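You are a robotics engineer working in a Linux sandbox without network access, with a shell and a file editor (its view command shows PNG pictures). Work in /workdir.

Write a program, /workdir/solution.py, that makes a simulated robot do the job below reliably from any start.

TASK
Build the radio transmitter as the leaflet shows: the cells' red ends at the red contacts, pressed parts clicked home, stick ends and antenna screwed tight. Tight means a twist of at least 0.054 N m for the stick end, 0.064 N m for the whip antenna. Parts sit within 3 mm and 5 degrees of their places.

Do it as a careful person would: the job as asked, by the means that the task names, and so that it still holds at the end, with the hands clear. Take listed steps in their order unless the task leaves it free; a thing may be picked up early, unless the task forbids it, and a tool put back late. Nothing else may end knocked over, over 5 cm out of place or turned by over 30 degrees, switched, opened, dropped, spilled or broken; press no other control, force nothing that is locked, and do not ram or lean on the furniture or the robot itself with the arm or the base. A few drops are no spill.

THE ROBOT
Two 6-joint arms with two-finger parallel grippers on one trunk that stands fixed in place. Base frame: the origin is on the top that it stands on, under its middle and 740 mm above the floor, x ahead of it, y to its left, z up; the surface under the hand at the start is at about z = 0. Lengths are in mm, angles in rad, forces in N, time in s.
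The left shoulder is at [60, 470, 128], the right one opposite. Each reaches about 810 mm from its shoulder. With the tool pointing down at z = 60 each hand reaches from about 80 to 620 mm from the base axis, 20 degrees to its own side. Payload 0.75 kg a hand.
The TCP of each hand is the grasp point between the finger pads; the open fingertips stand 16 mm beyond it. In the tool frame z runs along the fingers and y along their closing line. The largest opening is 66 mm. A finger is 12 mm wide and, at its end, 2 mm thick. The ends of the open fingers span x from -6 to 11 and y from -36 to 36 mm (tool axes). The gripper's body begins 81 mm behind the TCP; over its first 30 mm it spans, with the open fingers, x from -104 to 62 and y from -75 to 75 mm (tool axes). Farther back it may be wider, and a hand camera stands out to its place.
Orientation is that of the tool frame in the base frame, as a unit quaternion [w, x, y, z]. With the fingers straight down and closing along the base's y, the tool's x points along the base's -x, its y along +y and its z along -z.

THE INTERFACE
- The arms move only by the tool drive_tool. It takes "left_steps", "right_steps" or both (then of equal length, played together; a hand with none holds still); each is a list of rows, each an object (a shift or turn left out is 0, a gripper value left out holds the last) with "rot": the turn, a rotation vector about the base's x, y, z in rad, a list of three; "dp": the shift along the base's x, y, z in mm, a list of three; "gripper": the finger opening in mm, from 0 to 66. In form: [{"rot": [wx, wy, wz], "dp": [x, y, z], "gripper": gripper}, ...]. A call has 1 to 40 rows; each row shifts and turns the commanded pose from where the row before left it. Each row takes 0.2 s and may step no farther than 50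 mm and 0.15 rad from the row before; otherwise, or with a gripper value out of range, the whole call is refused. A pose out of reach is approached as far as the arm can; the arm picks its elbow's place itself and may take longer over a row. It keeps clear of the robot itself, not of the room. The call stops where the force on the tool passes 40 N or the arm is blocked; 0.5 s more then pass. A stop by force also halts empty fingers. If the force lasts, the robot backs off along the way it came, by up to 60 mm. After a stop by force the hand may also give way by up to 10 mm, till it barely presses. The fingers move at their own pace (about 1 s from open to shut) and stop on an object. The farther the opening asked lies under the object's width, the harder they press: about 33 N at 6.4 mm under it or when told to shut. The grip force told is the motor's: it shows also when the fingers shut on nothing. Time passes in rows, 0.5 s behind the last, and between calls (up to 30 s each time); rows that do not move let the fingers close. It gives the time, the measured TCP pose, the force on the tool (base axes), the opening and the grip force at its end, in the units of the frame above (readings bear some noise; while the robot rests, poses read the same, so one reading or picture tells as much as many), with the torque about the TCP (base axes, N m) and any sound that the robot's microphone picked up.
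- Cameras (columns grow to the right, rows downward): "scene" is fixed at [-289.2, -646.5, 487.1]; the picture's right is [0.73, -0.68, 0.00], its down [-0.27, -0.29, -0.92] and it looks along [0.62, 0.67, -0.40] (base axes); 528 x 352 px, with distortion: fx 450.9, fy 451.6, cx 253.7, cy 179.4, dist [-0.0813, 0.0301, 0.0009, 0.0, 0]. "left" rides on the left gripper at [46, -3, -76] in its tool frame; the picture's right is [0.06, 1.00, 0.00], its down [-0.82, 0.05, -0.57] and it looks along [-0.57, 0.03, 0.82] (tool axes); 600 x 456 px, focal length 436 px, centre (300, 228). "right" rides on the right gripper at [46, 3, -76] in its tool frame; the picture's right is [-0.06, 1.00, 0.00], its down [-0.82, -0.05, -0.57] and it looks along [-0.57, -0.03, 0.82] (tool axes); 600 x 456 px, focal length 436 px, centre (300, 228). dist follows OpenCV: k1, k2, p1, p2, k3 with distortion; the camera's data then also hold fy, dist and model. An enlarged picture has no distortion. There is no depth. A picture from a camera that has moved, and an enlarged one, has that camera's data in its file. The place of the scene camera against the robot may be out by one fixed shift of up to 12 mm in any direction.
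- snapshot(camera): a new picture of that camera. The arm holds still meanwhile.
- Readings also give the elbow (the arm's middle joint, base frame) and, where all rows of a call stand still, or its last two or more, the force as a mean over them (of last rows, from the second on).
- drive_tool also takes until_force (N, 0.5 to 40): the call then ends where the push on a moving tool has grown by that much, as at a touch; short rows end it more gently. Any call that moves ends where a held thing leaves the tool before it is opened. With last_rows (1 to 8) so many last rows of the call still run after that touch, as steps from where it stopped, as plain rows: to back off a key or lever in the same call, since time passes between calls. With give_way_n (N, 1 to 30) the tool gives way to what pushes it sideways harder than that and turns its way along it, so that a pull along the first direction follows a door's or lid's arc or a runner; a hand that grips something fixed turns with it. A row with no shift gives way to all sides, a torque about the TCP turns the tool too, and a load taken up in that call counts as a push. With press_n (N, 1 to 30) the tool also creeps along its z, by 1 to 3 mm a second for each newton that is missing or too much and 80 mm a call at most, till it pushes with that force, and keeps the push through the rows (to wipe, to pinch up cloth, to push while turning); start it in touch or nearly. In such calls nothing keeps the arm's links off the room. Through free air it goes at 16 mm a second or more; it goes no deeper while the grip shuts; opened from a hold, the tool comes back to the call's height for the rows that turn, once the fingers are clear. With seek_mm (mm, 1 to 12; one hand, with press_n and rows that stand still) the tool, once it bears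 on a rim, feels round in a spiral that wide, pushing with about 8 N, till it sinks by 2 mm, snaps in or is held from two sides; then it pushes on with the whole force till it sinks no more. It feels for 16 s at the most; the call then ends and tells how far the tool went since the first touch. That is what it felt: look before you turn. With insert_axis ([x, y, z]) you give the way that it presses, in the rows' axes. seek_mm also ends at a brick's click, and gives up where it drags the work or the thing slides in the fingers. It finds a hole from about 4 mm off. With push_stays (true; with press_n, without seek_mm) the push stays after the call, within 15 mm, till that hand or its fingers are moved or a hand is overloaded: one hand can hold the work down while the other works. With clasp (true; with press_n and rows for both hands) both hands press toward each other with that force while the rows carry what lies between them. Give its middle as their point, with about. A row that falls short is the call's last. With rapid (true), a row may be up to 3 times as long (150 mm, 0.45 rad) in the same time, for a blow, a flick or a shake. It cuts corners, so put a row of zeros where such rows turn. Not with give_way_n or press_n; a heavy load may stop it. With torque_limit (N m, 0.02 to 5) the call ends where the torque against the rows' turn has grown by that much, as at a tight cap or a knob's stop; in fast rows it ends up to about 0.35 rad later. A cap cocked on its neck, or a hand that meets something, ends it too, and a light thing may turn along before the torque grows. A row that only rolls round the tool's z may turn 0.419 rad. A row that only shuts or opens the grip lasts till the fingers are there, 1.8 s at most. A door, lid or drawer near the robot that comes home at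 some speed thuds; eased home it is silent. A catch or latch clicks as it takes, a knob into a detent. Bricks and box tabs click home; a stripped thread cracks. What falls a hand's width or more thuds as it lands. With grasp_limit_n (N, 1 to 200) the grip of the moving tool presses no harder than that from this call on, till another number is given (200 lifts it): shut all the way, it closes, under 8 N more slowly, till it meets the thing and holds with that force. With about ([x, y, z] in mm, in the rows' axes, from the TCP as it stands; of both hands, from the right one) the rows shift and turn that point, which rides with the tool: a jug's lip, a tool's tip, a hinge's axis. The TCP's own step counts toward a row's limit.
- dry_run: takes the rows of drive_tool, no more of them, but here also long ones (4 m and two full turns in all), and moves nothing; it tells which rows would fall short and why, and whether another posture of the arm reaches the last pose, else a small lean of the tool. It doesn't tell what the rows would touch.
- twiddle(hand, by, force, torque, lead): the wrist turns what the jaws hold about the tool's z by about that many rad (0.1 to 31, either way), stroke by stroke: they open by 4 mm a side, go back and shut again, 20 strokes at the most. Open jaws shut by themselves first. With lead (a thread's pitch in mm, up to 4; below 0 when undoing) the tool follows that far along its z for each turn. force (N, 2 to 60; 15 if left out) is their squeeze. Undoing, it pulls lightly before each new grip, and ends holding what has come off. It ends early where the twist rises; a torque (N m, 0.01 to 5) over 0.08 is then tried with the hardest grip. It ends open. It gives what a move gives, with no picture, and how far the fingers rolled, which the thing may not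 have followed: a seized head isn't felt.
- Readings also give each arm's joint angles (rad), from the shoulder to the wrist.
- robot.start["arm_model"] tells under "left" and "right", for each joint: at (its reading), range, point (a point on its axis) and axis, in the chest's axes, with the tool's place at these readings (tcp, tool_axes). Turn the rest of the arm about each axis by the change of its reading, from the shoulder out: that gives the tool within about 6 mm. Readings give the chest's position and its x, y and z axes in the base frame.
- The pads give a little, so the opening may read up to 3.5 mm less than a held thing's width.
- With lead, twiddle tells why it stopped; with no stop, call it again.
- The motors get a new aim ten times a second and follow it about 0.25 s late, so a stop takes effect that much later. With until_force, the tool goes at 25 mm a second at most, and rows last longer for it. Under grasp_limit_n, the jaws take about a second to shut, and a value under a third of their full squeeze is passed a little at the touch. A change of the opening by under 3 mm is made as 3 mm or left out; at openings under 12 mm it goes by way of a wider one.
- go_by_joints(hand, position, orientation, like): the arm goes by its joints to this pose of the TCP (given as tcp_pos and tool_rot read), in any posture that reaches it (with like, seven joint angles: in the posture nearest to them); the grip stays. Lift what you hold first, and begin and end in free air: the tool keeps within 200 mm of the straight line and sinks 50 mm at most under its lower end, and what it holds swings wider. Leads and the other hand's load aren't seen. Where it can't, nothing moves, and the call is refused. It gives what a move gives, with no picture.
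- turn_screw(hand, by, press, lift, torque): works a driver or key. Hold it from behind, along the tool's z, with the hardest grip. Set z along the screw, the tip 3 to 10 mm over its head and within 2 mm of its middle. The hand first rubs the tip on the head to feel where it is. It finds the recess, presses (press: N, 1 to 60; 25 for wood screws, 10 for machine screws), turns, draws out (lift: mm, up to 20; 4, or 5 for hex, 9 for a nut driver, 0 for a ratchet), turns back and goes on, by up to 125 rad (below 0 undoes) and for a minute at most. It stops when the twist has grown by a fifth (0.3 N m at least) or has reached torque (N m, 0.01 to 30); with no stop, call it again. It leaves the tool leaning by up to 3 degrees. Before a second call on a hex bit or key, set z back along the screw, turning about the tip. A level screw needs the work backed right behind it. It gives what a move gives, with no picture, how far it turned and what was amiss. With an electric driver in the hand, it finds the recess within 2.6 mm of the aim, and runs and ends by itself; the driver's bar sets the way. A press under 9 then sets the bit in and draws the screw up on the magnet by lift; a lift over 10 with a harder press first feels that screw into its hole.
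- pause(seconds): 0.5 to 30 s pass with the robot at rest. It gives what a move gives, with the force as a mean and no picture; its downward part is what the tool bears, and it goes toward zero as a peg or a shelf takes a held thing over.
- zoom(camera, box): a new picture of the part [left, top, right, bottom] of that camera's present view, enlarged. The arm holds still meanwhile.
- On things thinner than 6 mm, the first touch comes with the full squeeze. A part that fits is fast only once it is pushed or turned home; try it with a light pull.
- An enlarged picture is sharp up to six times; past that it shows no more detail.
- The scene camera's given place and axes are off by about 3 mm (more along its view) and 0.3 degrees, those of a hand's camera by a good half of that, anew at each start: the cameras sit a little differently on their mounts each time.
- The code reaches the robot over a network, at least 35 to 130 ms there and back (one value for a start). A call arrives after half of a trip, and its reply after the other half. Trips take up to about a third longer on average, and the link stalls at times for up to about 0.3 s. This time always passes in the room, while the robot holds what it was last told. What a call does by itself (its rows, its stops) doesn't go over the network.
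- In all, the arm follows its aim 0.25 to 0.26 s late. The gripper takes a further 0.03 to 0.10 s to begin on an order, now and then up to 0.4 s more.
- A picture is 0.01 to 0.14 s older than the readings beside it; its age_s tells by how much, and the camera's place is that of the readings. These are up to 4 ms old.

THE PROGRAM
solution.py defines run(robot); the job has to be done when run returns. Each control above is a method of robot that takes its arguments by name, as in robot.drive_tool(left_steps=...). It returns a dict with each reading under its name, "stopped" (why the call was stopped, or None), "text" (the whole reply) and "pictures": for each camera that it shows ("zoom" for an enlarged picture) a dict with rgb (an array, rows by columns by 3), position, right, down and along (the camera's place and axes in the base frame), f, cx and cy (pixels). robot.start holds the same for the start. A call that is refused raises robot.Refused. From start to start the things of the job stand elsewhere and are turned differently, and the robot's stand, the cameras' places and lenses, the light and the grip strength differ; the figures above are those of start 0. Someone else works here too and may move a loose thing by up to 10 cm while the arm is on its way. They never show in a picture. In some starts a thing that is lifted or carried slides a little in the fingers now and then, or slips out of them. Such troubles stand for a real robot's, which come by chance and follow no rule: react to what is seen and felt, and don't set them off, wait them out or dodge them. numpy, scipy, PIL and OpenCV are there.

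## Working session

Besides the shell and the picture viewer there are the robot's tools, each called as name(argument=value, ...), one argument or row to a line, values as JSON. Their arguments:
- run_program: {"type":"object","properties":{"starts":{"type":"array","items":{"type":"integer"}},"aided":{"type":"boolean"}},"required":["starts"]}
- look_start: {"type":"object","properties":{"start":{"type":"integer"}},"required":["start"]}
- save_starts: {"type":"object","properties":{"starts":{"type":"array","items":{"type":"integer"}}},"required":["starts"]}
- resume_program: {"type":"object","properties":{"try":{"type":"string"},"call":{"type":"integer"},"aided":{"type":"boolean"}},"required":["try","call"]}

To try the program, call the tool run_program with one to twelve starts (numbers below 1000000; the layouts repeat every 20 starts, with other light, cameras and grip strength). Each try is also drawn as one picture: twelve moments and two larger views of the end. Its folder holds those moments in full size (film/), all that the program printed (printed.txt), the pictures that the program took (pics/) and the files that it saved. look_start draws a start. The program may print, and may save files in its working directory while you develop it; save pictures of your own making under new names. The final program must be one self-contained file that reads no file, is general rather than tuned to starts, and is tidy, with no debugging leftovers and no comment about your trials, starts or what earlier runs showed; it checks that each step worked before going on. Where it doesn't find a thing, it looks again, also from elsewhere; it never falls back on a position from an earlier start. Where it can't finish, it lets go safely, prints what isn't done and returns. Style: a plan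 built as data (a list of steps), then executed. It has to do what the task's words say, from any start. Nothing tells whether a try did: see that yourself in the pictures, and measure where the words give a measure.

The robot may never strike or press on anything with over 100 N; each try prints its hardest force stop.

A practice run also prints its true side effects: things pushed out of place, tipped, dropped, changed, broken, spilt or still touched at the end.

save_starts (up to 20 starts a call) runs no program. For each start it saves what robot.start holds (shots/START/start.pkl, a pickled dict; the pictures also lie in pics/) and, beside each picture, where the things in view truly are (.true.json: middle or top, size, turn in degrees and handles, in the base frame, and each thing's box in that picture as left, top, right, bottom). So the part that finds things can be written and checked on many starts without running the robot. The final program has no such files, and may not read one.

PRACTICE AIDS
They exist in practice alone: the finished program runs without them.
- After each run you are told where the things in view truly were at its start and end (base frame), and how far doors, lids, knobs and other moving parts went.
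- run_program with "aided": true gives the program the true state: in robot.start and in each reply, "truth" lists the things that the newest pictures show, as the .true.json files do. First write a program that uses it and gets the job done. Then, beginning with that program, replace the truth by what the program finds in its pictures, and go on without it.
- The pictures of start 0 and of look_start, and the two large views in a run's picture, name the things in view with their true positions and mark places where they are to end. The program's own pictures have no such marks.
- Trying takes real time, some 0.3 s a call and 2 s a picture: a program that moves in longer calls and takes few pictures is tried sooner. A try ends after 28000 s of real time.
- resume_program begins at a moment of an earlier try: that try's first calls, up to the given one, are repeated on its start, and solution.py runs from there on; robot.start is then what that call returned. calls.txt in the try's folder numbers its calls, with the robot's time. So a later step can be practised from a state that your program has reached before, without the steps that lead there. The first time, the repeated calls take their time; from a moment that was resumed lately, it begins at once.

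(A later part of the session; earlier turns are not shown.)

```bash
cd /workdir; cat dev/arm.py dev/bench.py
```

```text
from kin import *
from fit import *
from shapes import *

# ---------------------------------------------------------------- moving and looking

SAG = np.array([0, -15, -8, 0, 0, 0]) * 1e-3  # a resting joint's command minus its angle
PLAY = np.array([2, 9, 5, 2, 2.5, 2.5]) * 1e-3  # how far friction lets the command run ahead of that
STIFFNESS = np.array([70, 265, 235, 30, 50, 10]) * 1e3  # N mm a radian
HAND_CORNERS = np.array([(x, y, z) for x in (-104, 62) for y in (-75, 75) for z in (-81, -130)]
                        + [(x, y, 16) for x in (-3, 9) for y in (-36, 36)], float)
HAND_BALLS = np.array([(0, y, z, radius) for y in (-30, 30) for z, radius in ((-35, 13), (-87, 26), (-165, 64))])


class Trouble(Exception):
    """A step did not go as it should."""


def turn_of(quaternion):
    return Rotation.from_quat(np.roll(quaternion, -1)).as_matrix()


def camera_of(data):
    axes = np.array([data["right"], data["down"], data["along"]]).T
    return pose(data["position"], Rotation.from_matrix(axes).as_matrix())


def overreach(tool):
    """How far the hand stands out beyond the far edge of the work, where the leaflet leans."""
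    x, y, z = apply(tool, np.vstack([HAND_CORNERS, (HAND_CORNERS + HAND_CORNERS[::-1]) / 2])).T
    return max(0.0, float(np.minimum(x - 0.45 * z - 395, 345 - np.abs(y)).max()))


class Arm:
    """One arm with its camera. Poses are true ones: the readings put right by the calibration."""

    def __init__(self, robot, side):
        self.robot, self.side, self.sign = robot, side, 1 if side == "left" else -1
        self.bias, self.way = np.zeros(6), np.zeros(6)  # what the joints' readings lack, and the way each last moved
        self.glide = []  # the upward force that friction feigns while the tool sinks freely
        self.held, self.heard, self.sightings, self.floor = None, [], [], 85.0
        self.lost = {}  # where parts were last known to be before they got loose, by their names
        self.views, self.gone = [], None  # the last survey of its side of the table, and points on what has left since
        self.stale = True
        self.take(robot.start)
        self.read_mount = inv(forward(side, self.read)) @ camera_of(robot.start["pictures"][side])
        self.mount, self.lens = self.read_mount, Picture(robot.start["pictures"][side])

    def take(self, reply):
        side, sign = self.side, -self.sign
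        q = np.array(reply[side + "_joint angles"])[[0, 1, 3, 4, 5, 6]] * (sign, 1, 1, sign, 1, sign)
        miss = np.r_[reply[side + "_tcp_pos"] - forward(side, q)[:3, 3], np.zeros(6)]
        self.read = q + np.linalg.lstsq(np.vstack([jacobian(side, q)[:3], 200 * np.eye(6)]), miss, rcond=None)[0]
        self.width, self.force = reply[side + "_width"], np.array(reply[side + "_contact_force"])
        self.reply = reply
        self.heard += [line[7:] for line in reply["text"].splitlines() if line.startswith("heard: ")]
        [note("   SAID", side, l[:150]) for l in reply["text"].splitlines() if not l.startswith(("left_", "right_", "chest", "time", "stops so", "left joints", "right joints", "pict"))] if reply is not self.robot.start else 0  # dev
        return reply

    @property
    def tool(self):
        return forward(self.side, self.read + self.bias)

    @property
    def eye(self):
        return self.tool @ self.mount

    def margin(self, tool):
        """How far a pose is from the joints' limits, in rad, and from the arm's own foot, 200 mm counting as one."""
        q, balls = backward(self.side, tool) - self.bias, apply(tool, HAND_BALLS[:, :3])
        apart = np.hypot(np.linalg.norm(balls[:, :2] - SHOULDER[self.side][:2], axis=1), np.maximum(balls[:, 2] - 43, 0))
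        return float(min((q - LIMITS[0]).min(), (LIMITS[1] - q).min(), ((apart - HAND_BALLS[:, 3]).min() - 136) / 200))

    def drive(self, rows, **options):
        reply = self.take(self.robot.drive_tool(**{self.side + "_steps": rows}, **options))
        if self.held and self.width < self.held.width * 0.6 - 1:
            name, self.held = self.held.kind.name, None
            self.lost[name] = self.tool[:3, 3]
            raise Trouble("the %s slipped out of the fingers" % name)
        return reply

    def move(self, goal, pace=45.0, opening=None):
        """One straight move, with each joint's sag and friction allowed for."""
        want = backward(self.side, goal) - self.bias

        def along(start, end, shares):
            """Poses on the straight line, drawn toward the joints' own path as far as the reach asks for it."""
            a, b = forward(self.side, start)[:3, 3], forward(self.side, end)[:3, 3]
            for bow in (0, 0.5, 1):
                path = [forward(self.side, start + t * (end - start)) for t in shares]
                path = [pose(bow * p[:3, 3] + (1 - bow) * (a + t * (b - a)), p[:3, :3]) for t, p in zip(shares, path)]
                waists, _, elbows = np.array([backward(self.side, p)[:3] for p in path]).T
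                if elbows.min() > min(start[2], end[2], LIMITS[0, 2] + 0.1) - 0.02 \
                        and np.abs(waists).max() < max(abs(start[0]), abs(end[0]), LIMITS[1, 0]) + 0.005:
                    break
            return path

        arrival = want - backward(self.side, along(self.read, want, [0.8])[0])
        way = np.where(np.abs(want - self.read) > 6e-4, np.sign(arrival), self.way)
        start, end = self.read + SAG + PLAY * self.way, want + SAG + PLAY * way
        steps = np.array([offset(a, b) for a, b in pairwise(along(start, end, np.linspace(0, 1, 9)))])
        spin = 0.135 if self.held and self.held.kind.radius > 60 else 0.33
        count = int(max(8 * np.linalg.norm(steps[:, :3], axis=1).max() / pace, np.abs(end - start)[:5].max() / 0.17,
                        8 * np.linalg.norm(steps[:, 3:], axis=1).max() / spin)) + 1
        rows = [{"dp": list(step[:3]), "rot": list(step[3:])}
                for step in (offset(a, b) for a, b in pairwise(along(start, end, np.linspace(0, 1, count + 1))))]
        if opening is not None:
            rows[0]["gripper"] = float(opening)
        self.way, rapid = way, any(norm(row["rot"]) > 0.148 for row in rows)
        rows += [{}] * (1 + rapid)
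        for first in range(0, len(rows), 40):
            reply = self.drive(rows[first:first + 40], rapid=rapid)
            if reply["stopped"]:
                break
        return reply

    def shift(self, step, turn=(0, 0, 0), pace=20.0, opening=None, **options):
        """A plain shift of the command, for short ways; the fingers first go to the opening, if one is given."""
        before, height, count = self.read, self.tool[2, 3], int(max(norm(step) / pace, norm(turn) / 0.1)) + 1
        rows = [{"dp": list(np.divide(step, count)), "rot": list(np.divide(turn, count))}] * count
        self.drive(([] if opening is None else [{"gripper": float(min(opening, 66))}]) + rows, **options)
        self.way = np.where(np.abs(self.read - before) > 2e-3, np.sign(self.read - before), self.way)
        if height - self.tool[2, 3] > max(-0.85 * step[2], 4):
            self.glide = self.glide[-6:] + [self.force[2]]

    def load(self):
        """How hard the tool bears on something under it, after a way down."""
        return max(0.0, self.force[2] - np.median(self.glide or [5.0]))

    def lowest(self, tool):
        """How far the hand, with what it holds, reaches below the TCP."""
        points = [HAND_CORNERS] + ([apply(self.held.in_hand, self.held.corners)] if self.held else [])
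        return float(-(np.vstack(points) @ tool[2, :3]).min())

    def travel(self, goal, floor=None, opening=None):
        """Goes to the goal: up, across with the hand above the floor height, and down."""
        here, floor = self.tool, floor or self.floor
        if norm(offset(here, goal)[:2]) > 12 or norm(offset(here, goal)[3:]) > 0.15:
            ends = [pose(Z * max(0.0, floor + self.lowest(t) - t[2, 3])) @ t for t in (here, goal)]
            if ends[0][2, 3] > here[2, 3] + 5:
                self.move(ends[0], pace=25)
            if ends[1][2, 3] > goal[2, 3] + 5:
                self.move(ends[1], opening=opening)
        reply = self.move(goal, pace=30 if self.held else 45, opening=opening)
        note("travel short", self.side, reply["stopped"], offset(self.tool, goal)) if reply["stopped"] or "reach" in reply["text"] else None  # dev
        if reply["stopped"] or norm(offset(self.tool, goal)[:3]) > 25:
            raise Trouble("the %s hand was held up on its way" % self.side)

    def descend(self, goal, heights, opening=None):
        """Comes down onto the goal by way of these heights, put right at each. False if something is in the way."""
        for k, height in enumerate(heights):
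            miss = offset(self.tool, raised(goal, height))
            miss[2] *= not 0 < miss[2] < 3
            turning = k == 0 and miss[2] < -5 and norm(miss[3:]) > 0.008
            self.shift(miss[:3], miss[3:] * turning, opening=None if k else opening)
            note("   down", height, offset(pose(Z * height) @ goal, self.tool) * DEG, self.force, self.load())  # dev
            short = self.tool[2, 3] - goal[2, 3] - height
            if self.reply["stopped"] or (short > max(1.8, 3.5 - height) and self.load() > 6.5):
                return False
        return short < 9

    def comfort(self, tool):
        """How well a pose suits the arm: joints off their limits, the hand away from the leaflet, a short way."""
        margin = self.margin(tool)
        roll = abs(backward(self.side, tool)[5] - self.read[5])
        return min(margin, 0.2) - (margin < 0) - 0.005 * overreach(tool) - 0.008 * roll

    def gaze(self, point, distance, azimuths=np.arange(12) * math.pi / 6, leans=(0.6, 0.45), spare=(0,)):
        """The most comfortable pose in which the camera looks at the point; lean 0.6 looks straight down.

        spare lists by how much the distance may grow where the arm has no room otherwise.
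        """
        options = []
        for azimuth, lean, more in product(azimuths, leans, spare):
            turn = grip_turn(azimuth, lean)
            tool = pose(point - turn @ (self.mount[:3, 2] * (distance + more) + self.mount[:3, 3]), turn)
            options.append((self.comfort(tool) - 0.001 * more - 0.2 * abs(lean - leans[0]) - (overreach(tool) > 5), tool))
        score, tool = max(options, key=lambda o: o[0])
        return tool if score > -0.5 else None

    def give(self):
        """How the soft joints let the tool shift and turn for each newton that pushes it up."""
        slope = jacobian(self.side, self.read)
        return slope @ (slope[2] / STIFFNESS)

    def press(self, level, entered, most):
        """Pushes straight down till something clicks or the load is `most`; lightly while the TCP is more than
        `entered` above its level at the end of the way.

        Under the load the tool would drift and lean, so the command is led against that. The push is taken off
        again. Gives how far above `level` the TCP was under the load.
        """
        give, up = self.give(), np.eye(6)[2]
        softness, drift = give[2], give / give[2] - up
        lag, led, blocked = softness * max(self.load() - 2, 0), 0.0, 0.0
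        while not self.clicked() and self.force[2] < 36 and self.tool[2, 3] > level - 4 \
                and lag < softness * (most if self.tool[2, 3] < level + entered else min(most, 8)):
            height, down = self.tool[2, 3], 1.5 + blocked
            step = -down * up - drift * (lag + blocked * down - led)
            led = lag + blocked * down
            if self.drive([{"dp": list(step[:3]), "rot": list(step[3:])}, {}])["stopped"]:
                return self.tool[2, 3] - level
            blocked = np.clip(1 - (height - self.tool[2, 3]) / down, 0, 1)
            lag = max(0.0, lag + down - (height - self.tool[2, 3]))
            note("   press", lag / softness, self.tool[2, 3] - level, self.tool[:2, 3], self.force, self.width)  # dev
        height, step = self.tool[2, 3], lag * up + led * drift
        self.shift(step[:3], step[3:], pace=5)
        return height - level

    def clicked(self):
        return any("snap" in sound or "click" in sound for sound in self.heard)

    def lean(self, force):
        """Bears down with so many newtons more. Gives the turn that the command now has against the tool."""
        step = -self.give() * force
        self.shift(step[:3], step[3:], pace=3)
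        return rot(step[3:])

    def twist(self, angle, lead, limit):
        """Turns the held part clockwise about its own axis; slowly, if a torque limit is given. True if that stops it."""
        axis = lead @ forward(self.side, self.read + SAG + PLAY * self.way)[:3, 2]
        about = forward(self.side, self.read)[:3, 0] * self.held.in_hand[0, 3]
        count, options = (int(angle / 0.14) + 1, {"torque_limit": limit}) if limit else (int(angle / 0.28) + 1, {"rapid": True})
        stopped = self.drive([{"rot": list(axis * angle / count)}] * count + [{}] * 2, about=list(about), **options)["stopped"]
        if stopped and "torque" not in stopped:
            raise Trouble("the %s hand was held up while turning" % self.side)
        return bool(stopped)

    def grip(self, opening, squeeze=200):
        self.drive([{"gripper": float(opening)}, {}], grasp_limit_n=squeeze)

    def let_go(self, opening, lift=35.0):
        self.held = None
        self.shift(lift * Z, pace=10, opening=opening)

    def picture(self, points=None):
        """A picture from the hand's camera, enlarged round the points if they are given."""
        if points is None:
            data = self.robot.snapshot(camera=self.side)["pictures"][self.side]
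        else:
            size = self.lens.size
            pixels = np.clip(self.lens.project(apply(inv(self.eye), points)), 0, size)
            half = size / 2 * np.clip((np.ptp(pixels, axis=0) / size).max(), 0.25, 1.0)
            middle = np.clip((pixels.min(0) + pixels.max(0)) / 2, half, size - half)
            box = [int(round(v)) for v in (*(middle - half), *(middle + half))]
            data = self.robot.zoom(camera=self.side, box=box)["pictures"]["zoom"]
        self.read = backward(self.side, camera_of(data) @ inv(self.read_mount))
        self.last = data  # dev
        return Picture(data)

    def blinds(self):
        """The fingers, and what they hold, in the camera's frame."""
        tool = inv(self.mount)
        out = [([finger], tool @ flat(0, sign * (self.width / 2 - 1.5), 1.5)) for finger, sign in zip(FINGERS, (1, -1))]
        return out + ([(self.held.solids, tool @ self.held.in_hand)] if self.held else [])

    def calibrate(self):
        """Finds the joints' bias and the camera's mount from the sightings of the case, which lies flat on the table.

        Sightings are kept in one list for each place where the case stood. Gives the last of those places.
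        """
        waist = np.eye(6)[0] * self.bias[0]  # one arm alone can't tell its waist's bias
        doubt = np.r_[np.radians([1, 1, 1.2, 3, 3, 3]), [1.5] * 3, [0.005] * 3, 1.0, [1e3, 1e3, 10] * len(self.sightings)]
        values, columns = np.zeros(len(doubt)), range(13, len(doubt), 3)
        for k, ((read, found), *_) in zip(columns, self.sightings):
            case = forward(self.side, read + self.bias) @ self.mount @ found.at
            values[k:k + 3] = *case[:2, 3], heading(case[:3, 0])
        for stage in range(6):
            weights, pull = np.diag(doubt ** -2.0), -values * doubt ** -2.0 * (np.arange(len(doubt)) < 13)
            for k, read, found in ((k, *sighting) for k, series in zip(columns, self.sightings) for sighting in series):
                tool, axes, points = chain(self.side, read + waist + values[:6])
                eye = tool @ nudge(self.read_mount, values[6:12])
                case, own = eye @ found.at, tool[:3, :3].T
                slope = np.zeros((6, len(doubt)))
                slope[:, :6] = np.c_[np.cross(axes, case[:3, 3] - points), axes].T
                slope[:3, 6:9] = own.T
                slope[:, 9:12] = np.c_[np.cross(own, case[:3, 3] - eye[:3, 3]), own].T
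                slope[[2, 0, 1, 5], [12, k, k + 1, k + 2]] = -1
                miss = offset(case, flat(*values[k:k + 2], values[12], values[k + 2]))
                trust = loosen(in_axes(found.weights, eye), 0.3, 0.12)
                trust /= 1 + max(0.0, miss @ trust @ miss / 20 - 1) * (stage > 2)
                weights += slope.T @ trust @ slope
                pull += slope.T @ trust @ miss
            values += np.linalg.solve(weights, pull)
        self.bias, self.mount = waist + values[:6], nudge(self.read_mount, values[6:12])
        return flat(*values[-3:-1], values[12], values[-1])
from parts import *

# ---------------------------------------------------------------- knowing the bench

CASE_BOX = [slab((-96, 96), (-68, 68), (0, 36), "blind"), slab((-85, 85), (10, 64), (36, 64), "blind")]
TABLE = ground_grid((300, 0), 540, 3.0, 8.0)[:, 100:-100]


class Bench:
    """The two arms and what is known of the case and of the table round it."""

    def __init__(self, robot):
        self.arms = self.left, self.right = Arm(robot, "left"), Arm(robot, "right")
        self.case, self.solids, self.points = None, CASE_FLOOR + CASE_SHELL, cloud(CASE_FLOOR + CASE_SHELL)
        self.busy, self.aligned = None, False

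    def other(self, arm):
        return self.left if arm is self.right else self.right

    def use(self, arm):
        """Clears the other arm out of the way, and lets this one see for itself where the case is, if it is free."""
        if self.busy is not arm:
            self.park(self.other(arm))
            self.busy = arm
            if arm.sightings and not arm.held:
                before = self.case
                self.find_case(arm)
                if not self.aligned:
                    self.align(arm, before)
        return arm

    def align(self, arm, before):
        """Sets the waists' bias so that this arm sees the case where the other saw it, unless it has been moved."""
        pair, weights = (self.other(arm), arm), np.array([0.5, 0.5, 150])
        slopes = np.array([[*np.cross(Z, self.case[:3, 3] - SHOULDER[a.side])[:2], 1] for a in pair]).T * (1, -1)
        miss = offset(before, self.case)[[0, 1, 5]]
        turns = np.linalg.lstsq(np.vstack([slopes * weights[:, None], 50 * np.eye(2)]), np.r_[miss * weights, 0, 0],
                                rcond=None)[0]
        note("align", arm.side, miss, turns * 57.3, norm((miss - slopes @ turns) * weights), arm.bias * 57.3)  # dev
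        if norm((miss - slopes @ turns) * weights) < 4 and all(abs(a.bias[0] + t) < 0.085 for a, t in zip(pair, turns)):
            self.aligned = True
            for each, turn in zip(pair, turns):
                each.bias[0] += turn
            self.case = pose(SHOULDER[arm.side], rot(Z * turns[1])) @ pose(-SHOULDER[arm.side]) @ self.case

    def on_case(self, points, border=0.0):
        return (np.abs(apply(inv(self.case), points)[..., :2]) < (90 + border, 68 + border)).all(-1)

    def park(self, arm):
        arm.travel(pose((260, 440 * arm.sign, 200), grip_turn(math.pi)), floor=125)

    def find_case(self, arm):
        """Looks down from high up, at one place after another, till it sees the case."""
        places = [(290, 20), (250, -40), (250, 90), (370, 60), (370, -50), (180, 20), (290, -170), (290, 200)]
        hold = spread((15, 15, 3), (1, 1, 5)) if arm.sightings else spread(15, 5)
        for x, y in ([self.case[:2, 3]] if self.case is not None else []) + places:
            for height in (300, 280, 230):
                goal = arm.gaze(np.array([x, y, 10.0]), height, leans=(0.6, 0.45, 0.3))
                if goal is None:
                    break
                arm.travel(goal, opening=66)
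                view = View(arm)
                candidates = spots([view], self.solids, np.eye(4), 2 * math.pi, 2)
                for score, at in candidates:
                    found = max((view.fit(self.solids, raised(at, dz), 8, hold, 10) for dz in ((-3,) if arm.sightings else (-3, -15, 9))),
                                key=lambda f: f.share)
                    note("case?", arm.side, score, found.share, found.count, found.place[:3, 3], heading(found.place[:3, 0]) * 57.3)  # dev
                    if found.share > 0.5 and found.count > 100:
                        if self.case is not None and norm(offset(self.case, found.place)[:2]) > 35:
                            self.left.stale = self.right.stale = True
                        self.case = flat(*found.place[:3, 3], heading(found.place[:3, 0]))
                        return view, found
                if not candidates or candidates[0][0] < 0.12:
                    break
                x, y = candidates[0][1][:2, 3]
        raise Trouble("the case is not to be seen")

    def study_case(self, arm, angles):
        """Calibrates the arm on the case, seen with the wrist at the given rolls and leans."""
        self.use(arm)
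        lost = True
        for roll, lean in angles:
            if lost:
                view, found = self.find_case(arm)
                arm.sightings.append([(view.read, found)])
                self.case = arm.calibrate()
            azimuth = heading(SHOULDER[arm.side] - self.case[:3, 3]) + roll
            goal = arm.gaze(self.case[:3, 3] + 10 * Z, 200, azimuth + np.linspace(-0.45, 0.45, 7), (lean,))
            lost = False
            if goal is not None:
                arm.travel(goal)
                view = View(arm)
                found = view.fit(self.solids, self.case, 5, spread(15, 5))
                note("study", arm.side, roll, lean, found.share, found.count, offset(self.case, found.place) * DEG)  # dev
                lost = found.share < 0.5 or found.count < 80
                if not lost:
                    arm.sightings[-1].append((view.read, found))
                    self.case = arm.calibrate()
        if lost:
            self.find_case(arm)

    def survey(self, arm):
        """Pictures of the arm's side of the table from above, the case left out."""
        self.use(arm)
        arm.views, arm.gone, arm.stale = [], np.zeros((0, 3)), False
        for x, y in (200, 90), (370, 90), (380, 230), (200, 230), (230, 370), (390, 370):
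            goal = arm.gaze(np.array([x, arm.sign * y, 0.0]), 280, leans=(0.6, 0.45, 0.3))
            if goal is None:
                continue
            arm.travel(goal, opening=66)
            view = View(arm)
            view.blinds.append((CASE_BOX, inv(view.eye) @ self.case))
            view.case = self.case
            arm.views.append(view)

    def open_space(self):
        """For each point of TABLE, how far it is from anything but the case."""
        seen, taken = np.zeros((2,) + TABLE.shape[:2], bool)
        for view in self.left.views + self.right.views:
            creases, clear = view.colours(TABLE, view.picture.creases())
            seen |= clear | (np.abs(apply(inv(view.case), TABLE)[..., :2]) < (125, 100)).all(-1)
            taken |= (cv2.erode(np.uint8(clear), np.ones((5, 5))) > 0) & (creases > 0.5)
        seen = cv2.morphologyEx(np.uint8(seen), cv2.MORPH_CLOSE, np.ones((15, 15))) > 0
        return 3 * cv2.distanceTransform(np.uint8(seen & ~taken), cv2.DIST_L2, 5)
```

```bash
cd /workdir; cat dev/geom.py dev/kin.py dev/fit.py dev/shapes.py
```

```text
import math
from itertools import pairwise, product

import cv2
import numpy as np
from scipy.optimize import least_squares
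from scipy.spatial import ConvexHull
from scipy.spatial.transform import Rotation

import pickle, time, traceback  # dev
np.set_printoptions(precision=2, suppress=True, linewidth=200)  # dev
import resource  # dev
LOG, VIEWS, DEG = [], [], np.array([1, 1, 1, 57.3, 57.3, 57.3])  # dev
def note(*a):  # dev
    if not LOG: return  # dev
    print(*[round(x, 2) if isinstance(x, float) else x for x in a], file=LOG[0], flush=True)  # dev
# ---------------------------------------------------------------- poses

X, Y, Z = np.eye(3)


def rot(vector):
    return Rotation.from_rotvec(np.asarray(vector, float)).as_matrix()


def rotvec(matrix):
    return Rotation.from_matrix(matrix).as_rotvec()


def pose(position=(0, 0, 0), turn=None):
    out = np.eye(4)
    out[:3, 3] = position
    if turn is not None:
        out[:3, :3] = turn
    return out


def flat(x, y, z=0.0, yaw=0.0):
    return pose((x, y, z), rot(Z * yaw))


def raised(t, height):
    return pose(Z * height) @ t


def inv(t):
    return pose(-t[:3, :3].T @ t[:3, 3], t[:3, :3].T)


def apply(t, points):
    return np.asarray(points, float) @ t[:3, :3].T + t[:3, 3]


def nudge(t, step):
    """The pose t shifted by step[:3] and turned by step[3:] about its own origin."""
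    return pose(t[:3, 3] + step[:3], rot(step[3:]) @ t[:3, :3])


def offset(a, b):
    """The step that nudges a to b."""
    return np.r_[b[:3, 3] - a[:3, 3], rotvec(b[:3, :3] @ a[:3, :3].T)]


def norm(v):
    return float(np.linalg.norm(v))


def unit(v):
    return np.asarray(v, float) / max(norm(v), 1e-9)


def wrap(angle, period=2 * math.pi):
    return (angle + period / 2) % period - period / 2


def heading(v):
    return math.atan2(v[1], v[0])


def swing(a, b):
    """The smallest rotation that takes direction a to direction b."""
    axis = np.cross(unit(a), unit(b))
    return rot(unit(axis) * math.atan2(norm(axis), float(unit(a) @ unit(b))))


# ---------------------------------------------------------------- shapes


class Solid:
    """A convex piece of one paint, less its holes. Its outline is what pictures are matched against."""

    def __init__(self, points, paint, holes=()):
        self.points, self.paint, self.holes = np.asarray(points, float), paint, list(holes)
        hull = ConvexHull(self.points)
        normals = hull.equations[:, :3]
        self.planes = np.unique(hull.equations.round(5), axis=0)
        face, corner = np.nonzero(hull.neighbors > np.arange(len(normals))[:, None])
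        other = hull.neighbors[face, corner]
        bent = np.einsum("ij,ij->i", normals[face], normals[other]) < 0.99995
        face, corner, other = face[bent], corner[bent], other[bent]
        self.a = self.points[hull.simplices[face, (corner + 1) % 3]]
        self.b = self.points[hull.simplices[face, (corner + 2) % 3]]
        self.sides = normals[face], normals[other]
        self.centre = (self.points.min(0) + self.points.max(0)) / 2
        self.radius = np.linalg.norm(self.points - self.centre, axis=1).max()

    def moved(self, t):
        return Solid(apply(t, self.points), self.paint, [hole.moved(t) for hole in self.holes])

    def span(self, eye, rays):
        """How far each unit ray from the eye runs till it enters the piece, and till it leaves it."""
        enter, leave = np.full((2, len(rays)), np.inf)
        to = self.centre - eye
        near = np.nonzero(to @ to - (rays @ to) ** 2 < self.radius ** 2)[0]
        if len(near):
            slope = rays[near] @ self.planes[:, :3].T
            t = -(self.planes[:, :3] @ eye + self.planes[:, 3]) / np.where(slope == 0, 1e-12, slope)
            first, last = np.where(slope < 0, t, -np.inf).max(1), np.where(slope < 0, np.inf, t).min(1)
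            for hole in self.holes:
                start, end = hole.span(eye, rays[near])
                first = np.where(start < first + 0.01, np.maximum(first, end), first)
            enter[near], leave[near] = np.where((first < last - 0.01) & (first > 0), first, np.inf), last
        return enter, leave

    def edges(self, eye):
        """The edges that may bound the piece as seen from the eye, a point beside each, and which side that is on."""
        facing = [np.einsum("ij,ij->i", side, eye - self.a) > 0 for side in self.sides]
        yield self.a[facing[0] != facing[1]], self.b[facing[0] != facing[1]], self.centre, 1
        for hole in self.holes:
            mouth = np.einsum("ij,ij->i", *hole.sides) < 0.5
            yield hole.a[mouth], hole.b[mouth], hole.centre, -1

    def distance(self, points):
        """Roughly how far points lie outside the piece."""
        return (points @ self.planes[:, :3].T + self.planes[:, 3]).max(-1)


def slab(x, y, z, paint, corner=0.0, holes=()):
    """A box over the ranges x, y and z, its upright edges rounded by corner."""
    ring = [(cx + corner * math.cos(a), cy + corner * math.sin(a))
            for k, (cx, cy) in enumerate([(x[1] - corner, y[1] - corner), (x[0] + corner, y[1] - corner),
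                                          (x[0] + corner, y[0] + corner), (x[1] - corner, y[0] + corner)])
            for a in (k + np.linspace(0, 1, 5 if corner else 1)) * math.pi / 2]
    return Solid([(px, py, pz) for px, py in ring for pz in z], paint, holes)


def lathe(profile, paint, at=(0, 0), sides=32, holes=()):
    """An upright round piece; the profile lists (radius, height)."""
    angles = np.arange(sides) * 2 * math.pi / sides
    return Solid([(at[0] + r * math.cos(a), at[1] + r * math.sin(a), z) for r, z in profile for a in angles],
                 paint, holes)


def bar(profile, span, paint, place=None):
    """A profile of (x, z) drawn out along y, then placed."""
    points = [(x, y, z) for x, z in profile for y in span]
    return Solid(points if place is None else apply(place, points), paint)


def fence(centre, inner, wall, z, lead, paint):
    """Four walls round a pocket of half sizes inner, their top inner edges bevelled by lead."""
    walls = []
    for k in range(4):
        near, half = inner[k % 2], inner[1 - k % 2] + wall
        profile = [(near, z[0]), (near + wall, z[0]), (near + wall, z[1]), (near + lead[0], z[1]),
                   (near, z[1] - lead[1])]
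        walls.append(bar(profile, (-half, half), paint, flat(*centre, 0, k * math.pi / 2)))
    return walls


def cloud(solids):
    """Points along the edges of a shape, about 1.5 mm apart."""
    points = np.vstack([np.linspace(a, b, int(norm(b - a) / 1.5) + 2) for s in solids for a, b in zip(s.a, s.b)])
    return points[np.unique((points / 1.2).round(), axis=0, return_index=True)[1]]
from geom import *

# ---------------------------------------------------------------- the arms' geometry

SHOULDER = {"left": np.array([60.0, 470.0, 128.0]), "right": np.array([60.0, -470.0, 128.0])}
UPPER_ARM, FOREARM, HAND = np.array([60.0, 0.0, 300.0]), 300.0, 199.7
LIMITS = np.array([[-1.335, -1.7, 0.42, -3.0, 0.12, -3.05], [1.335, 1.17, 3.05, 3.0, 2.15, 3.05]])
TOOL = rot(Y * math.pi / 2)


def chain(side, q):
    """The tool's pose, and each joint's axis and a point on it."""
    turn, point = np.eye(3), SHOULDER[side]
    axes, points = [], []
    for axis, angle, link in zip((Z, Y, Y, X, Y, X), q - (0, 0, math.pi / 2, 0, 0, 0),
                                 (0 * X, UPPER_ARM, FOREARM * X, 0 * X, 0 * X, HAND * X)):
        axes.append(turn @ axis)
        points.append(point)
        i, j = (1, 2) if axis is X else (2, 0) if axis is Y else (0, 1)
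        step = np.eye(3)
        step[i, i] = step[j, j] = math.cos(angle)
        step[j, i], step[i, j] = math.sin(angle), -math.sin(angle)
        turn = turn @ step
        point = point + turn @ link
    return pose(point, turn @ TOOL), np.array(axes), np.array(points)


def forward(side, q):
    return chain(side, q)[0]


def jacobian(side, q):
    tool, axes, points = chain(side, q)
    return np.c_[np.cross(axes, tool[:3, 3] - points), axes].T


def backward(side, tool):
    """Joint angles for a tool pose; beyond the reach the arm comes out straight."""
    wrist = tool[:3, 3] - HAND * tool[:3, 2] - SHOULDER[side]
    waist, span, upper = heading(wrist), norm(wrist), norm(UPPER_ARM)
    crank = math.atan2(UPPER_ARM[0], UPPER_ARM[2])
    bend = math.acos(np.clip((span ** 2 - upper ** 2 - FOREARM ** 2) / (2 * upper * FOREARM), -1, 1))
    lift = math.atan2(norm(wrist[:2]), wrist[2]) - crank \
        - math.atan2(FOREARM * math.sin(bend), upper + FOREARM * math.cos(bend))
    m = (rot(Z * waist) @ rot(Y * (lift + bend + crank - math.pi / 2))).T @ tool[:3, :3] @ TOOL.T
    return np.array([waist, lift, bend + crank, math.atan2(m[1, 0], -m[2, 0]),
                     math.acos(np.clip(m[0, 0], -1, 1)), math.atan2(m[0, 1], m[0, 2])])


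def grip_turn(azimuth, lean=0.0):
    """A tool pointing down, its camera toward azimuth; lean swings the fingertips to the camera's side."""
    return rot(Z * (azimuth - math.pi)) @ rot(Y * lean) @ np.diag([-1.0, 1.0, -1.0])
from geom import *

# ---------------------------------------------------------------- matching shapes to pictures

HUES = {"red": (1, -.6, -.4), "blue": (-.7, -.3, 1), "green": (-.6, 1, -.4), "yellow": (.55, .45, -1),
        "orange": (1, -.1, -.9)}


def blur(image, sigma):
    return cv2.GaussianBlur(np.float32(image), (0, 0), sigma)


def tone(paint, rgb):
    """How much colours look like a paint; only differences of it mean anything."""
    light = rgb.mean(-1) + 12
    if paint in HUES:
        return np.clip(rgb @ np.array(HUES[paint], np.float32) / light, -0.2, 1.0)
    return {"black": -0.6, "white": 0.6}.get(paint, 0.0) * np.log(light)


class Picture:
    def __init__(self, data):
        self.raw = data["rgb"].astype(np.float32)
        self.rgb = blur(self.raw, 0.8)
        self.f, self.middle = data["f"], np.array([data["cx"], data["cy"]])
        self.size = np.array(self.rgb.shape[1::-1])

    def project(self, points):
        """Pixels of points given in the camera's frame."""
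        return self.f * points[..., :2] / np.maximum(points[..., 2:], 1.0) + self.middle

    def rays(self, pixels):
        pixels = np.asarray(pixels, float)
        rays = np.concatenate([(pixels - self.middle) / self.f, np.ones(pixels.shape[:-1] + (1,))], -1)
        return rays / np.linalg.norm(rays, axis=-1, keepdims=True)

    def colours(self, pixels, layer=None):
        return cv2.remap(self.rgb if layer is None else layer, np.float32(pixels - 0.5), None, cv2.INTER_LINEAR,
                         borderMode=cv2.BORDER_REPLICATE)

    def creases(self):
        """1 where the picture has a sharp edge, else 0; soft shadows don't count."""
        light, scale = np.log(self.raw + 25), 0.55 + self.f / 1500
        ripple = blur(np.abs(blur(light, scale) - blur(light, 2 * scale)).max(-1), scale)
        return np.float32(ripple > 0.008 + 2.2 * np.median(ripple))


def first_hits(solids, at, rays):
    """Index and distance of the piece that each camera ray meets first (-1: none)."""
    eye = inv(at)[:3, 3]
    depths = np.array([s.span(eye, rays @ at[:3, :3])[0] for s in solids])
    return np.where(np.isfinite(depths.min(0)), depths.argmin(0), -1), depths.min(0)


def outline(solids, at, picture, blinds=(), spacing=7.0):
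    """Visible outline points of a shape posed at `at` in the camera's frame.

    Gives the points, their outward directions in the picture, and the paints inside and outside.
    blinds lists (solids, pose) of other things that may stand in the way.
    """
    eye = inv(at)[:3, 3]
    points, normals, owners = [], [], []
    for k, (a, b, beside, side) in ((k, e) for k, s in enumerate(solids) if s.paint != "blind" for e in s.edges(eye)):
        pa, pb = picture.project(apply(at, a)), picture.project(apply(at, b))
        length = np.minimum(np.linalg.norm(pb - pa, axis=1), 4000) + 1e-6
        ends = np.cumsum(length)
        along = np.arange(spacing / 2, length.sum(), spacing)
        e = np.searchsorted(ends, along)
        share = ((along - ends[e]) / length[e] + 1)[:, None]
        normal = (pb - pa)[e][:, ::-1] * (1, -1)
        normal /= np.linalg.norm(normal, axis=1, keepdims=True) + 1e-9
        outward = side * np.einsum("ij,ij->i", normal, pa[e] - picture.project(apply(at, beside)))
        points.append(a[e] + (b - a)[e] * share)
        normals.append(normal * np.sign(outward)[:, None])
        owners.append(np.full(len(e), k))
    points, normals, owners = map(np.concatenate, (points, normals, owners))
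    seen = apply(at, points)
    pixels = picture.project(seen)
    keep = (seen[:, 2] > 20) & np.all((pixels > 6) & (pixels < picture.size - 6), axis=1)
    points, normals, owners, pixels, seen = (v[keep] for v in (points, normals, owners, pixels, seen))
    far = np.linalg.norm(seen, axis=1)
    rays = picture.rays(pixels[None] + np.array([-0.3, 0.3, -2.0, 2.0])[:, None, None] * normals).reshape(-1, 3)
    hits = first_hits(solids, at, rays)[0].reshape(4, -1)
    paints = np.array([s.paint for s in solids] + ["none"])[hits]
    sliver = (paints[1] != paints[3]) & (paints[0] != "orange")  # the module's edge stands out even beside a sliver
    keep = (hits[0] == owners) & (paints[0] == paints[2]) & ~sliver
    keep &= (paints[0] != paints[1]) & (paints[1] != "blind")
    for others, where in blinds:
        keep &= np.all(first_hits(others, where, rays[2 * len(far):])[1].reshape(2, -1) > far - 1, axis=0)
    return points[keep], normals[keep], paints[0][keep], paints[1][keep]


def match(picture, pixels, normals, inside, outside, reach):
    """The edge that suits each outline point best within reach: its distance in pixels and its strength."""
    step = max(1.0, reach / 24)
    count = int(reach / step) + 4
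    along = np.arange(-count, count + 1) * step
    grid = pixels[:, None] + along[None, :, None] * normals[:, None]
    beside = normals[:, None, ::-1] * (1.2, -1.2)
    colours = (picture.colours(grid) + picture.colours(grid + beside) + picture.colours(grid - beside)) / 3
    change = np.linalg.norm(colours[:, 2:] - colours[:, :-2], axis=2)
    before, here, after = change[:, :-2], change[:, 1:-1], change[:, 2:]
    strength = np.zeros_like(here)
    for paints in set(zip(inside, outside)):
        rows = (inside == paints[0]) & (outside == paints[1])
        near, far = (paint.split()[0] for paint in paints)
        tones = tone(near, colours[rows]) - tone(far, colours[rows])
        light = tone("white", colours[rows])
        either_way = 2 if near in (far, "steel") else 0.5 if far == "steel" else 0
        strength[rows] = tones[:, :-4] - tones[:, 4:] + either_way * np.abs(light[:, :-4] - light[:, 4:])
    strength = np.where((here >= before) & (here > after) & (here > 3), np.clip(strength, 0, 0.8), 0)
    best = (np.sqrt(strength) * np.exp(-(along[2:-2] / reach) ** 2)).argmax(1)
    pick = np.arange(len(best)), best
    bend = np.minimum(before[pick] + after[pick] - 2 * here[pick], -1e-6)
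    fine = np.clip(0.5 * (before[pick] - after[pick]) / bend, -0.5, 0.5)
    return along[2:-2][best] + fine * step, strength[pick]


def spread(shift, turn):
    """Weights that hold a pose to within shift (mm) and turn (degrees), each one number or three."""
    return np.diag(1 / np.r_[np.ones(3) * shift, np.radians(np.ones(3) * turn)] ** 2)


def loosen(weights, shift, turn):
    return np.linalg.inv(np.linalg.inv(weights) + np.linalg.inv(spread(shift, turn)))


def in_axes(weights, t):
    """The same weights, told in the axes that the pose t is given in."""
    axes = np.kron(np.eye(2), t[:3, :3])
    return axes @ weights @ axes.T


class Fit:
    """A shape's pose in the camera's frame, with how much of its outline the pictures bear out."""

    def __init__(self, at, share, count, weights):
        self.at, self.share, self.count, self.weights = at, share, count, weights


def fit_shape(solids, guess, pictures, doubt=4.0, prior=None, blinds=(), spacing=7.0):
    """Moves a shape from the guess till its outline lies on the pictures' edges.

    doubt: how far off the guess may be, in mm. prior: (pose, weights) in the camera's frame.
    """
    at = guess
    anchor, hold = prior or (guess, spread(15, 10))
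    share, count, weights = 0.0, 0, hold
    for stage in range(12):
        distance = max(norm(apply(at, solids[0].centre)), 40)
        reaches = [max(2.5, doubt * 0.55 ** stage * p.f / distance) for p in pictures]
        rows = []
        for picture, reach in zip(pictures, reaches):
            points, normals, inside, outside = outline(solids, at, picture, blinds, spacing * (1 if reach < 6 else 1.5))
            if len(points):
                pixels = picture.project(apply(at, points))
                shift, strength = match(picture, pixels, normals, inside, outside, reach)
                edge = (pixels + shift[:, None] * normals - picture.middle) / picture.f
                rows.append(np.c_[points, normals, edge, np.minimum(strength / 0.3, 1) * (strength > 0.04),
                                  np.tile([picture.f, reach], (len(points), 1))])
        if not rows or sum(map(len, rows)) < 8:
            return Fit(at, 0.0, 0, hold)
        rows = np.vstack(rows)
        points, normals, edge, trust, f, reach = rows[:, :3], rows[:, 3:5], rows[:, 5:7], *rows[:, 7:].T
        for scale in (1.0, 0.6, 0.4, 0.3):
            seen = apply(at, points)
            plane = seen[:, :2] / seen[:, 2:]
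            miss = f * np.einsum("ij,ij->i", normals, edge - plane)
            slope = np.c_[normals, -np.einsum("ij,ij->i", normals, plane)] * (f / seen[:, 2])[:, None]
            jacobian = np.c_[slope, np.cross(seen - at[:3, 3], slope)]
            weight = trust / (1 + (miss / (reach * scale)) ** 2) ** 2 / (0.8 * reach) ** 2
            weights = jacobian.T @ (jacobian * weight[:, None]) + hold
            at = nudge(at, np.linalg.solve(weights, jacobian.T @ (weight * miss) + hold @ offset(at, anchor)))
        good = (trust > 0.15) & (np.abs(miss) < 1.0 + f / 1500)
        share, count = float(good.mean()), int(good.sum())
        if max(reaches) <= 2.5:
            break
    return Fit(at, share, count, weights)
from geom import *

# ---------------------------------------------------------------- the kit's shapes, each about the middle of its foot


def case_floor():
    """What lies inside the open case."""
    solids = [slab((-82, 82), (-60, 60), (3, 6.5), "green"), slab((-10, 10), (25, 33), (6.5, 7), "blind")]
    solids += fence((0, 16), (14.5, 18.5), 2.6, (6.5, 11.5), (1.5, 2.5), "black")
    for side, paint in ((-1, "red"), (1, "blue")):
        solids += fence((50 * side, 20), (23.4, 23.4), 2.7, (6.5, 14.55), (1.5, 2.5), paint)
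        for end, contact in ((1, "red"), (-1, "black")):
            solids.append(bar([(33.15, 6.5), (37.6, 6.5), (37.6, 25.5), (36.6, 25.5), (33.15, 23.8)], (-8, 8), contact,
                              flat(42 * side, -38, 0, (1 - end) * math.pi / 2)))
            x = 42 * side + 22 * end
            solids.append(slab((x - 3, x + 3), (-47.25, -28.75), (6.5, 10.25), "grey"))
            solids += [bar([(9.25, 6.5), (12.5, 6.5), (12.5, 21.8), (11.5, 21.8), (9.25, 18.8)], (-3, 3), "grey",
                           flat(x, -38, 0, k * math.pi / 2)) for k in (-1, 1)]
    return solids


def case_shell():
    """The case's walls and the three posts that stand out of it."""
    solids = [bar([(near - 3, 3), (near, 3), (near, 30), (near - 3, 30)], (8 - half, half - 8), "black",
                  flat(0, 0, 0, k * math.pi / 2)) for k, (near, half) in enumerate([(88, 66), (66, 88)] * 2)]
    for side in (-1, 1):
        solids.append(slab(sorted((88 * side, 94 * side)), (-50, 42), (0, 28), "blind"))
        solids += [slab(sorted((80 * side, 88 * side)), sorted((58 * end, 66 * end)), (0, 30), "blind")
                   for end in (-1, 1)]
        solids += [lathe([(5.5, 6.5), (5.5, 30), (4, 35)], "blind", (74 * side, 54), 12),
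                   lathe([(2.76, 30), (2.76, 41.8), (1.76, 42.8)], "steel", (74 * side, 54), 24)]
    return solids + [lathe([(6, 6.5), (6, 30)], "blind", (0, 54), 12), lathe([(4.77, 30), (4.77, 35.1)], "yellow", (0, 54), 24),
                     lathe([(3.08, 35.1), (3.08, 41.9), (2.08, 42.9)], "yellow", (0, 54), 24)]


def gimbal_shape(paint):
    ring = lathe([(20.2, 20.8), (20.2, 29.6), (19, 30.8)], paint, sides=48,
                 holes=[lathe([(15.95, 20.8), (15.95, 30.8)], paint, sides=48)])
    return [slab((-22.9, 22.9), (-22.9, 22.9), (0, 20.8), "black", 0.6), ring,
            lathe([(13.5, 20.8), (13.5, 28.6), (9.5, 30.8), (4.5, 32.6)], "black"),
            lathe([(4.5, 28), (4.5, 35.6)], "black", sides=16),
            lathe([(2.05, 35.6), (2.05, 43.1), (0.85, 44.3)], "steel", sides=16),
            *(lathe([(1.9, 20), (1.9, 21.5)], "white", (x, y), 16) for x in (-19.2, 19.2) for y in (-19.2, 19.2))]


def plate_shape():
    holes = [lathe([(r, 0), (r, 3.1)], "white", at, 48 if r > 10 else 24)
             for r, at in ((20.9, (-50, 20)), (20.9, (50, 20)), (5.15, (-74, 54)), (5.15, (74, 54)), (5.55, (0, 54)))]
    return [slab((-88, 88), (-66, 66), (0, 3.1), "white", 7.1, holes), slab((-12, 12), (-9, 33), (3.1, 16.2), "white", 3),
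            lathe([(6, 15), (6, 16.25)], "black", (0, 20)), *fence((0, -36), (29.5, 15.5), 2.6, (3.1, 6.85), (1.5, 2.5), "black")]


MODULE = [slab((-13.07, 13.07), (-17.05, 17.05), (3.3, 14.5), "orange", 0.5), slab((-14.05, 14.05), (-18, 18), (0, 3.3), "blue"),
          *(slab((x - 0.95, x + 0.95), (-15.05, 15.05), (14.5, 17.75), "orange") for x in range(-10, 11, 5))]
SCREEN = [slab((-29, 29), (-14.9, 14.9), (0, 11.5), "black", 0.3), slab((-25.15, 25.15), (-11.55, 11.55), (11.5, 11.9), "white")]
CELL = [solid.moved(pose(9 * Z, rot(Y * math.pi / 2))) for solid in (
    lathe([(8.1, -32.4), (8.87, -31.6), (8.87, 22.3)], "green", sides=40),
    lathe([(9, 22.3), (9, 31.4), (8.2, 32.2)], "red", sides=40),
    lathe([(4.1, 32.2), (4.1, 32.5)], "white", sides=24), lathe([(7.2, -32.5), (7.2, -31.4)], "white"))]
KNOB = [lathe([(8.5, 0), (8.5, 13.9)], "yellow", sides=48), lathe([(8.1, 13.9), (7.2, 15)], "yellow bevel", sides=48),
        lathe([(7.2, 14.9), (7.2, 15.02)], "yellow top", sides=48)]
STICK = [lathe([(6, 0), (6, 19)], "steel", sides=40), lathe([(5.65, 19), (5, 20)], "steel bevel", sides=40),
         lathe([(5, 19.9), (5, 20.02)], "steel top", sides=40)]
ANTENNA = [lathe([(7.3, 0), (7.65, 0.6), (7.65, 13.25), (7.3, 13.85)], "yellow", sides=40),
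           lathe([(5.87, 13.85), (4.65, 65.5), (3, 69)], "black")]
FINGER = Solid([(8.1, 0.3, 16), (-2.1, 0.3, 16), (8.1, 1.9, 16), (-2.1, 1.9, 16), (24, 0.3, -60), (-15, 0.3, -60),
                (29, 25, -60), (-15, 25, -60)], "black")
FINGERS = [FINGER, Solid(FINGER.points * (1, -1, 1), "black")]
```

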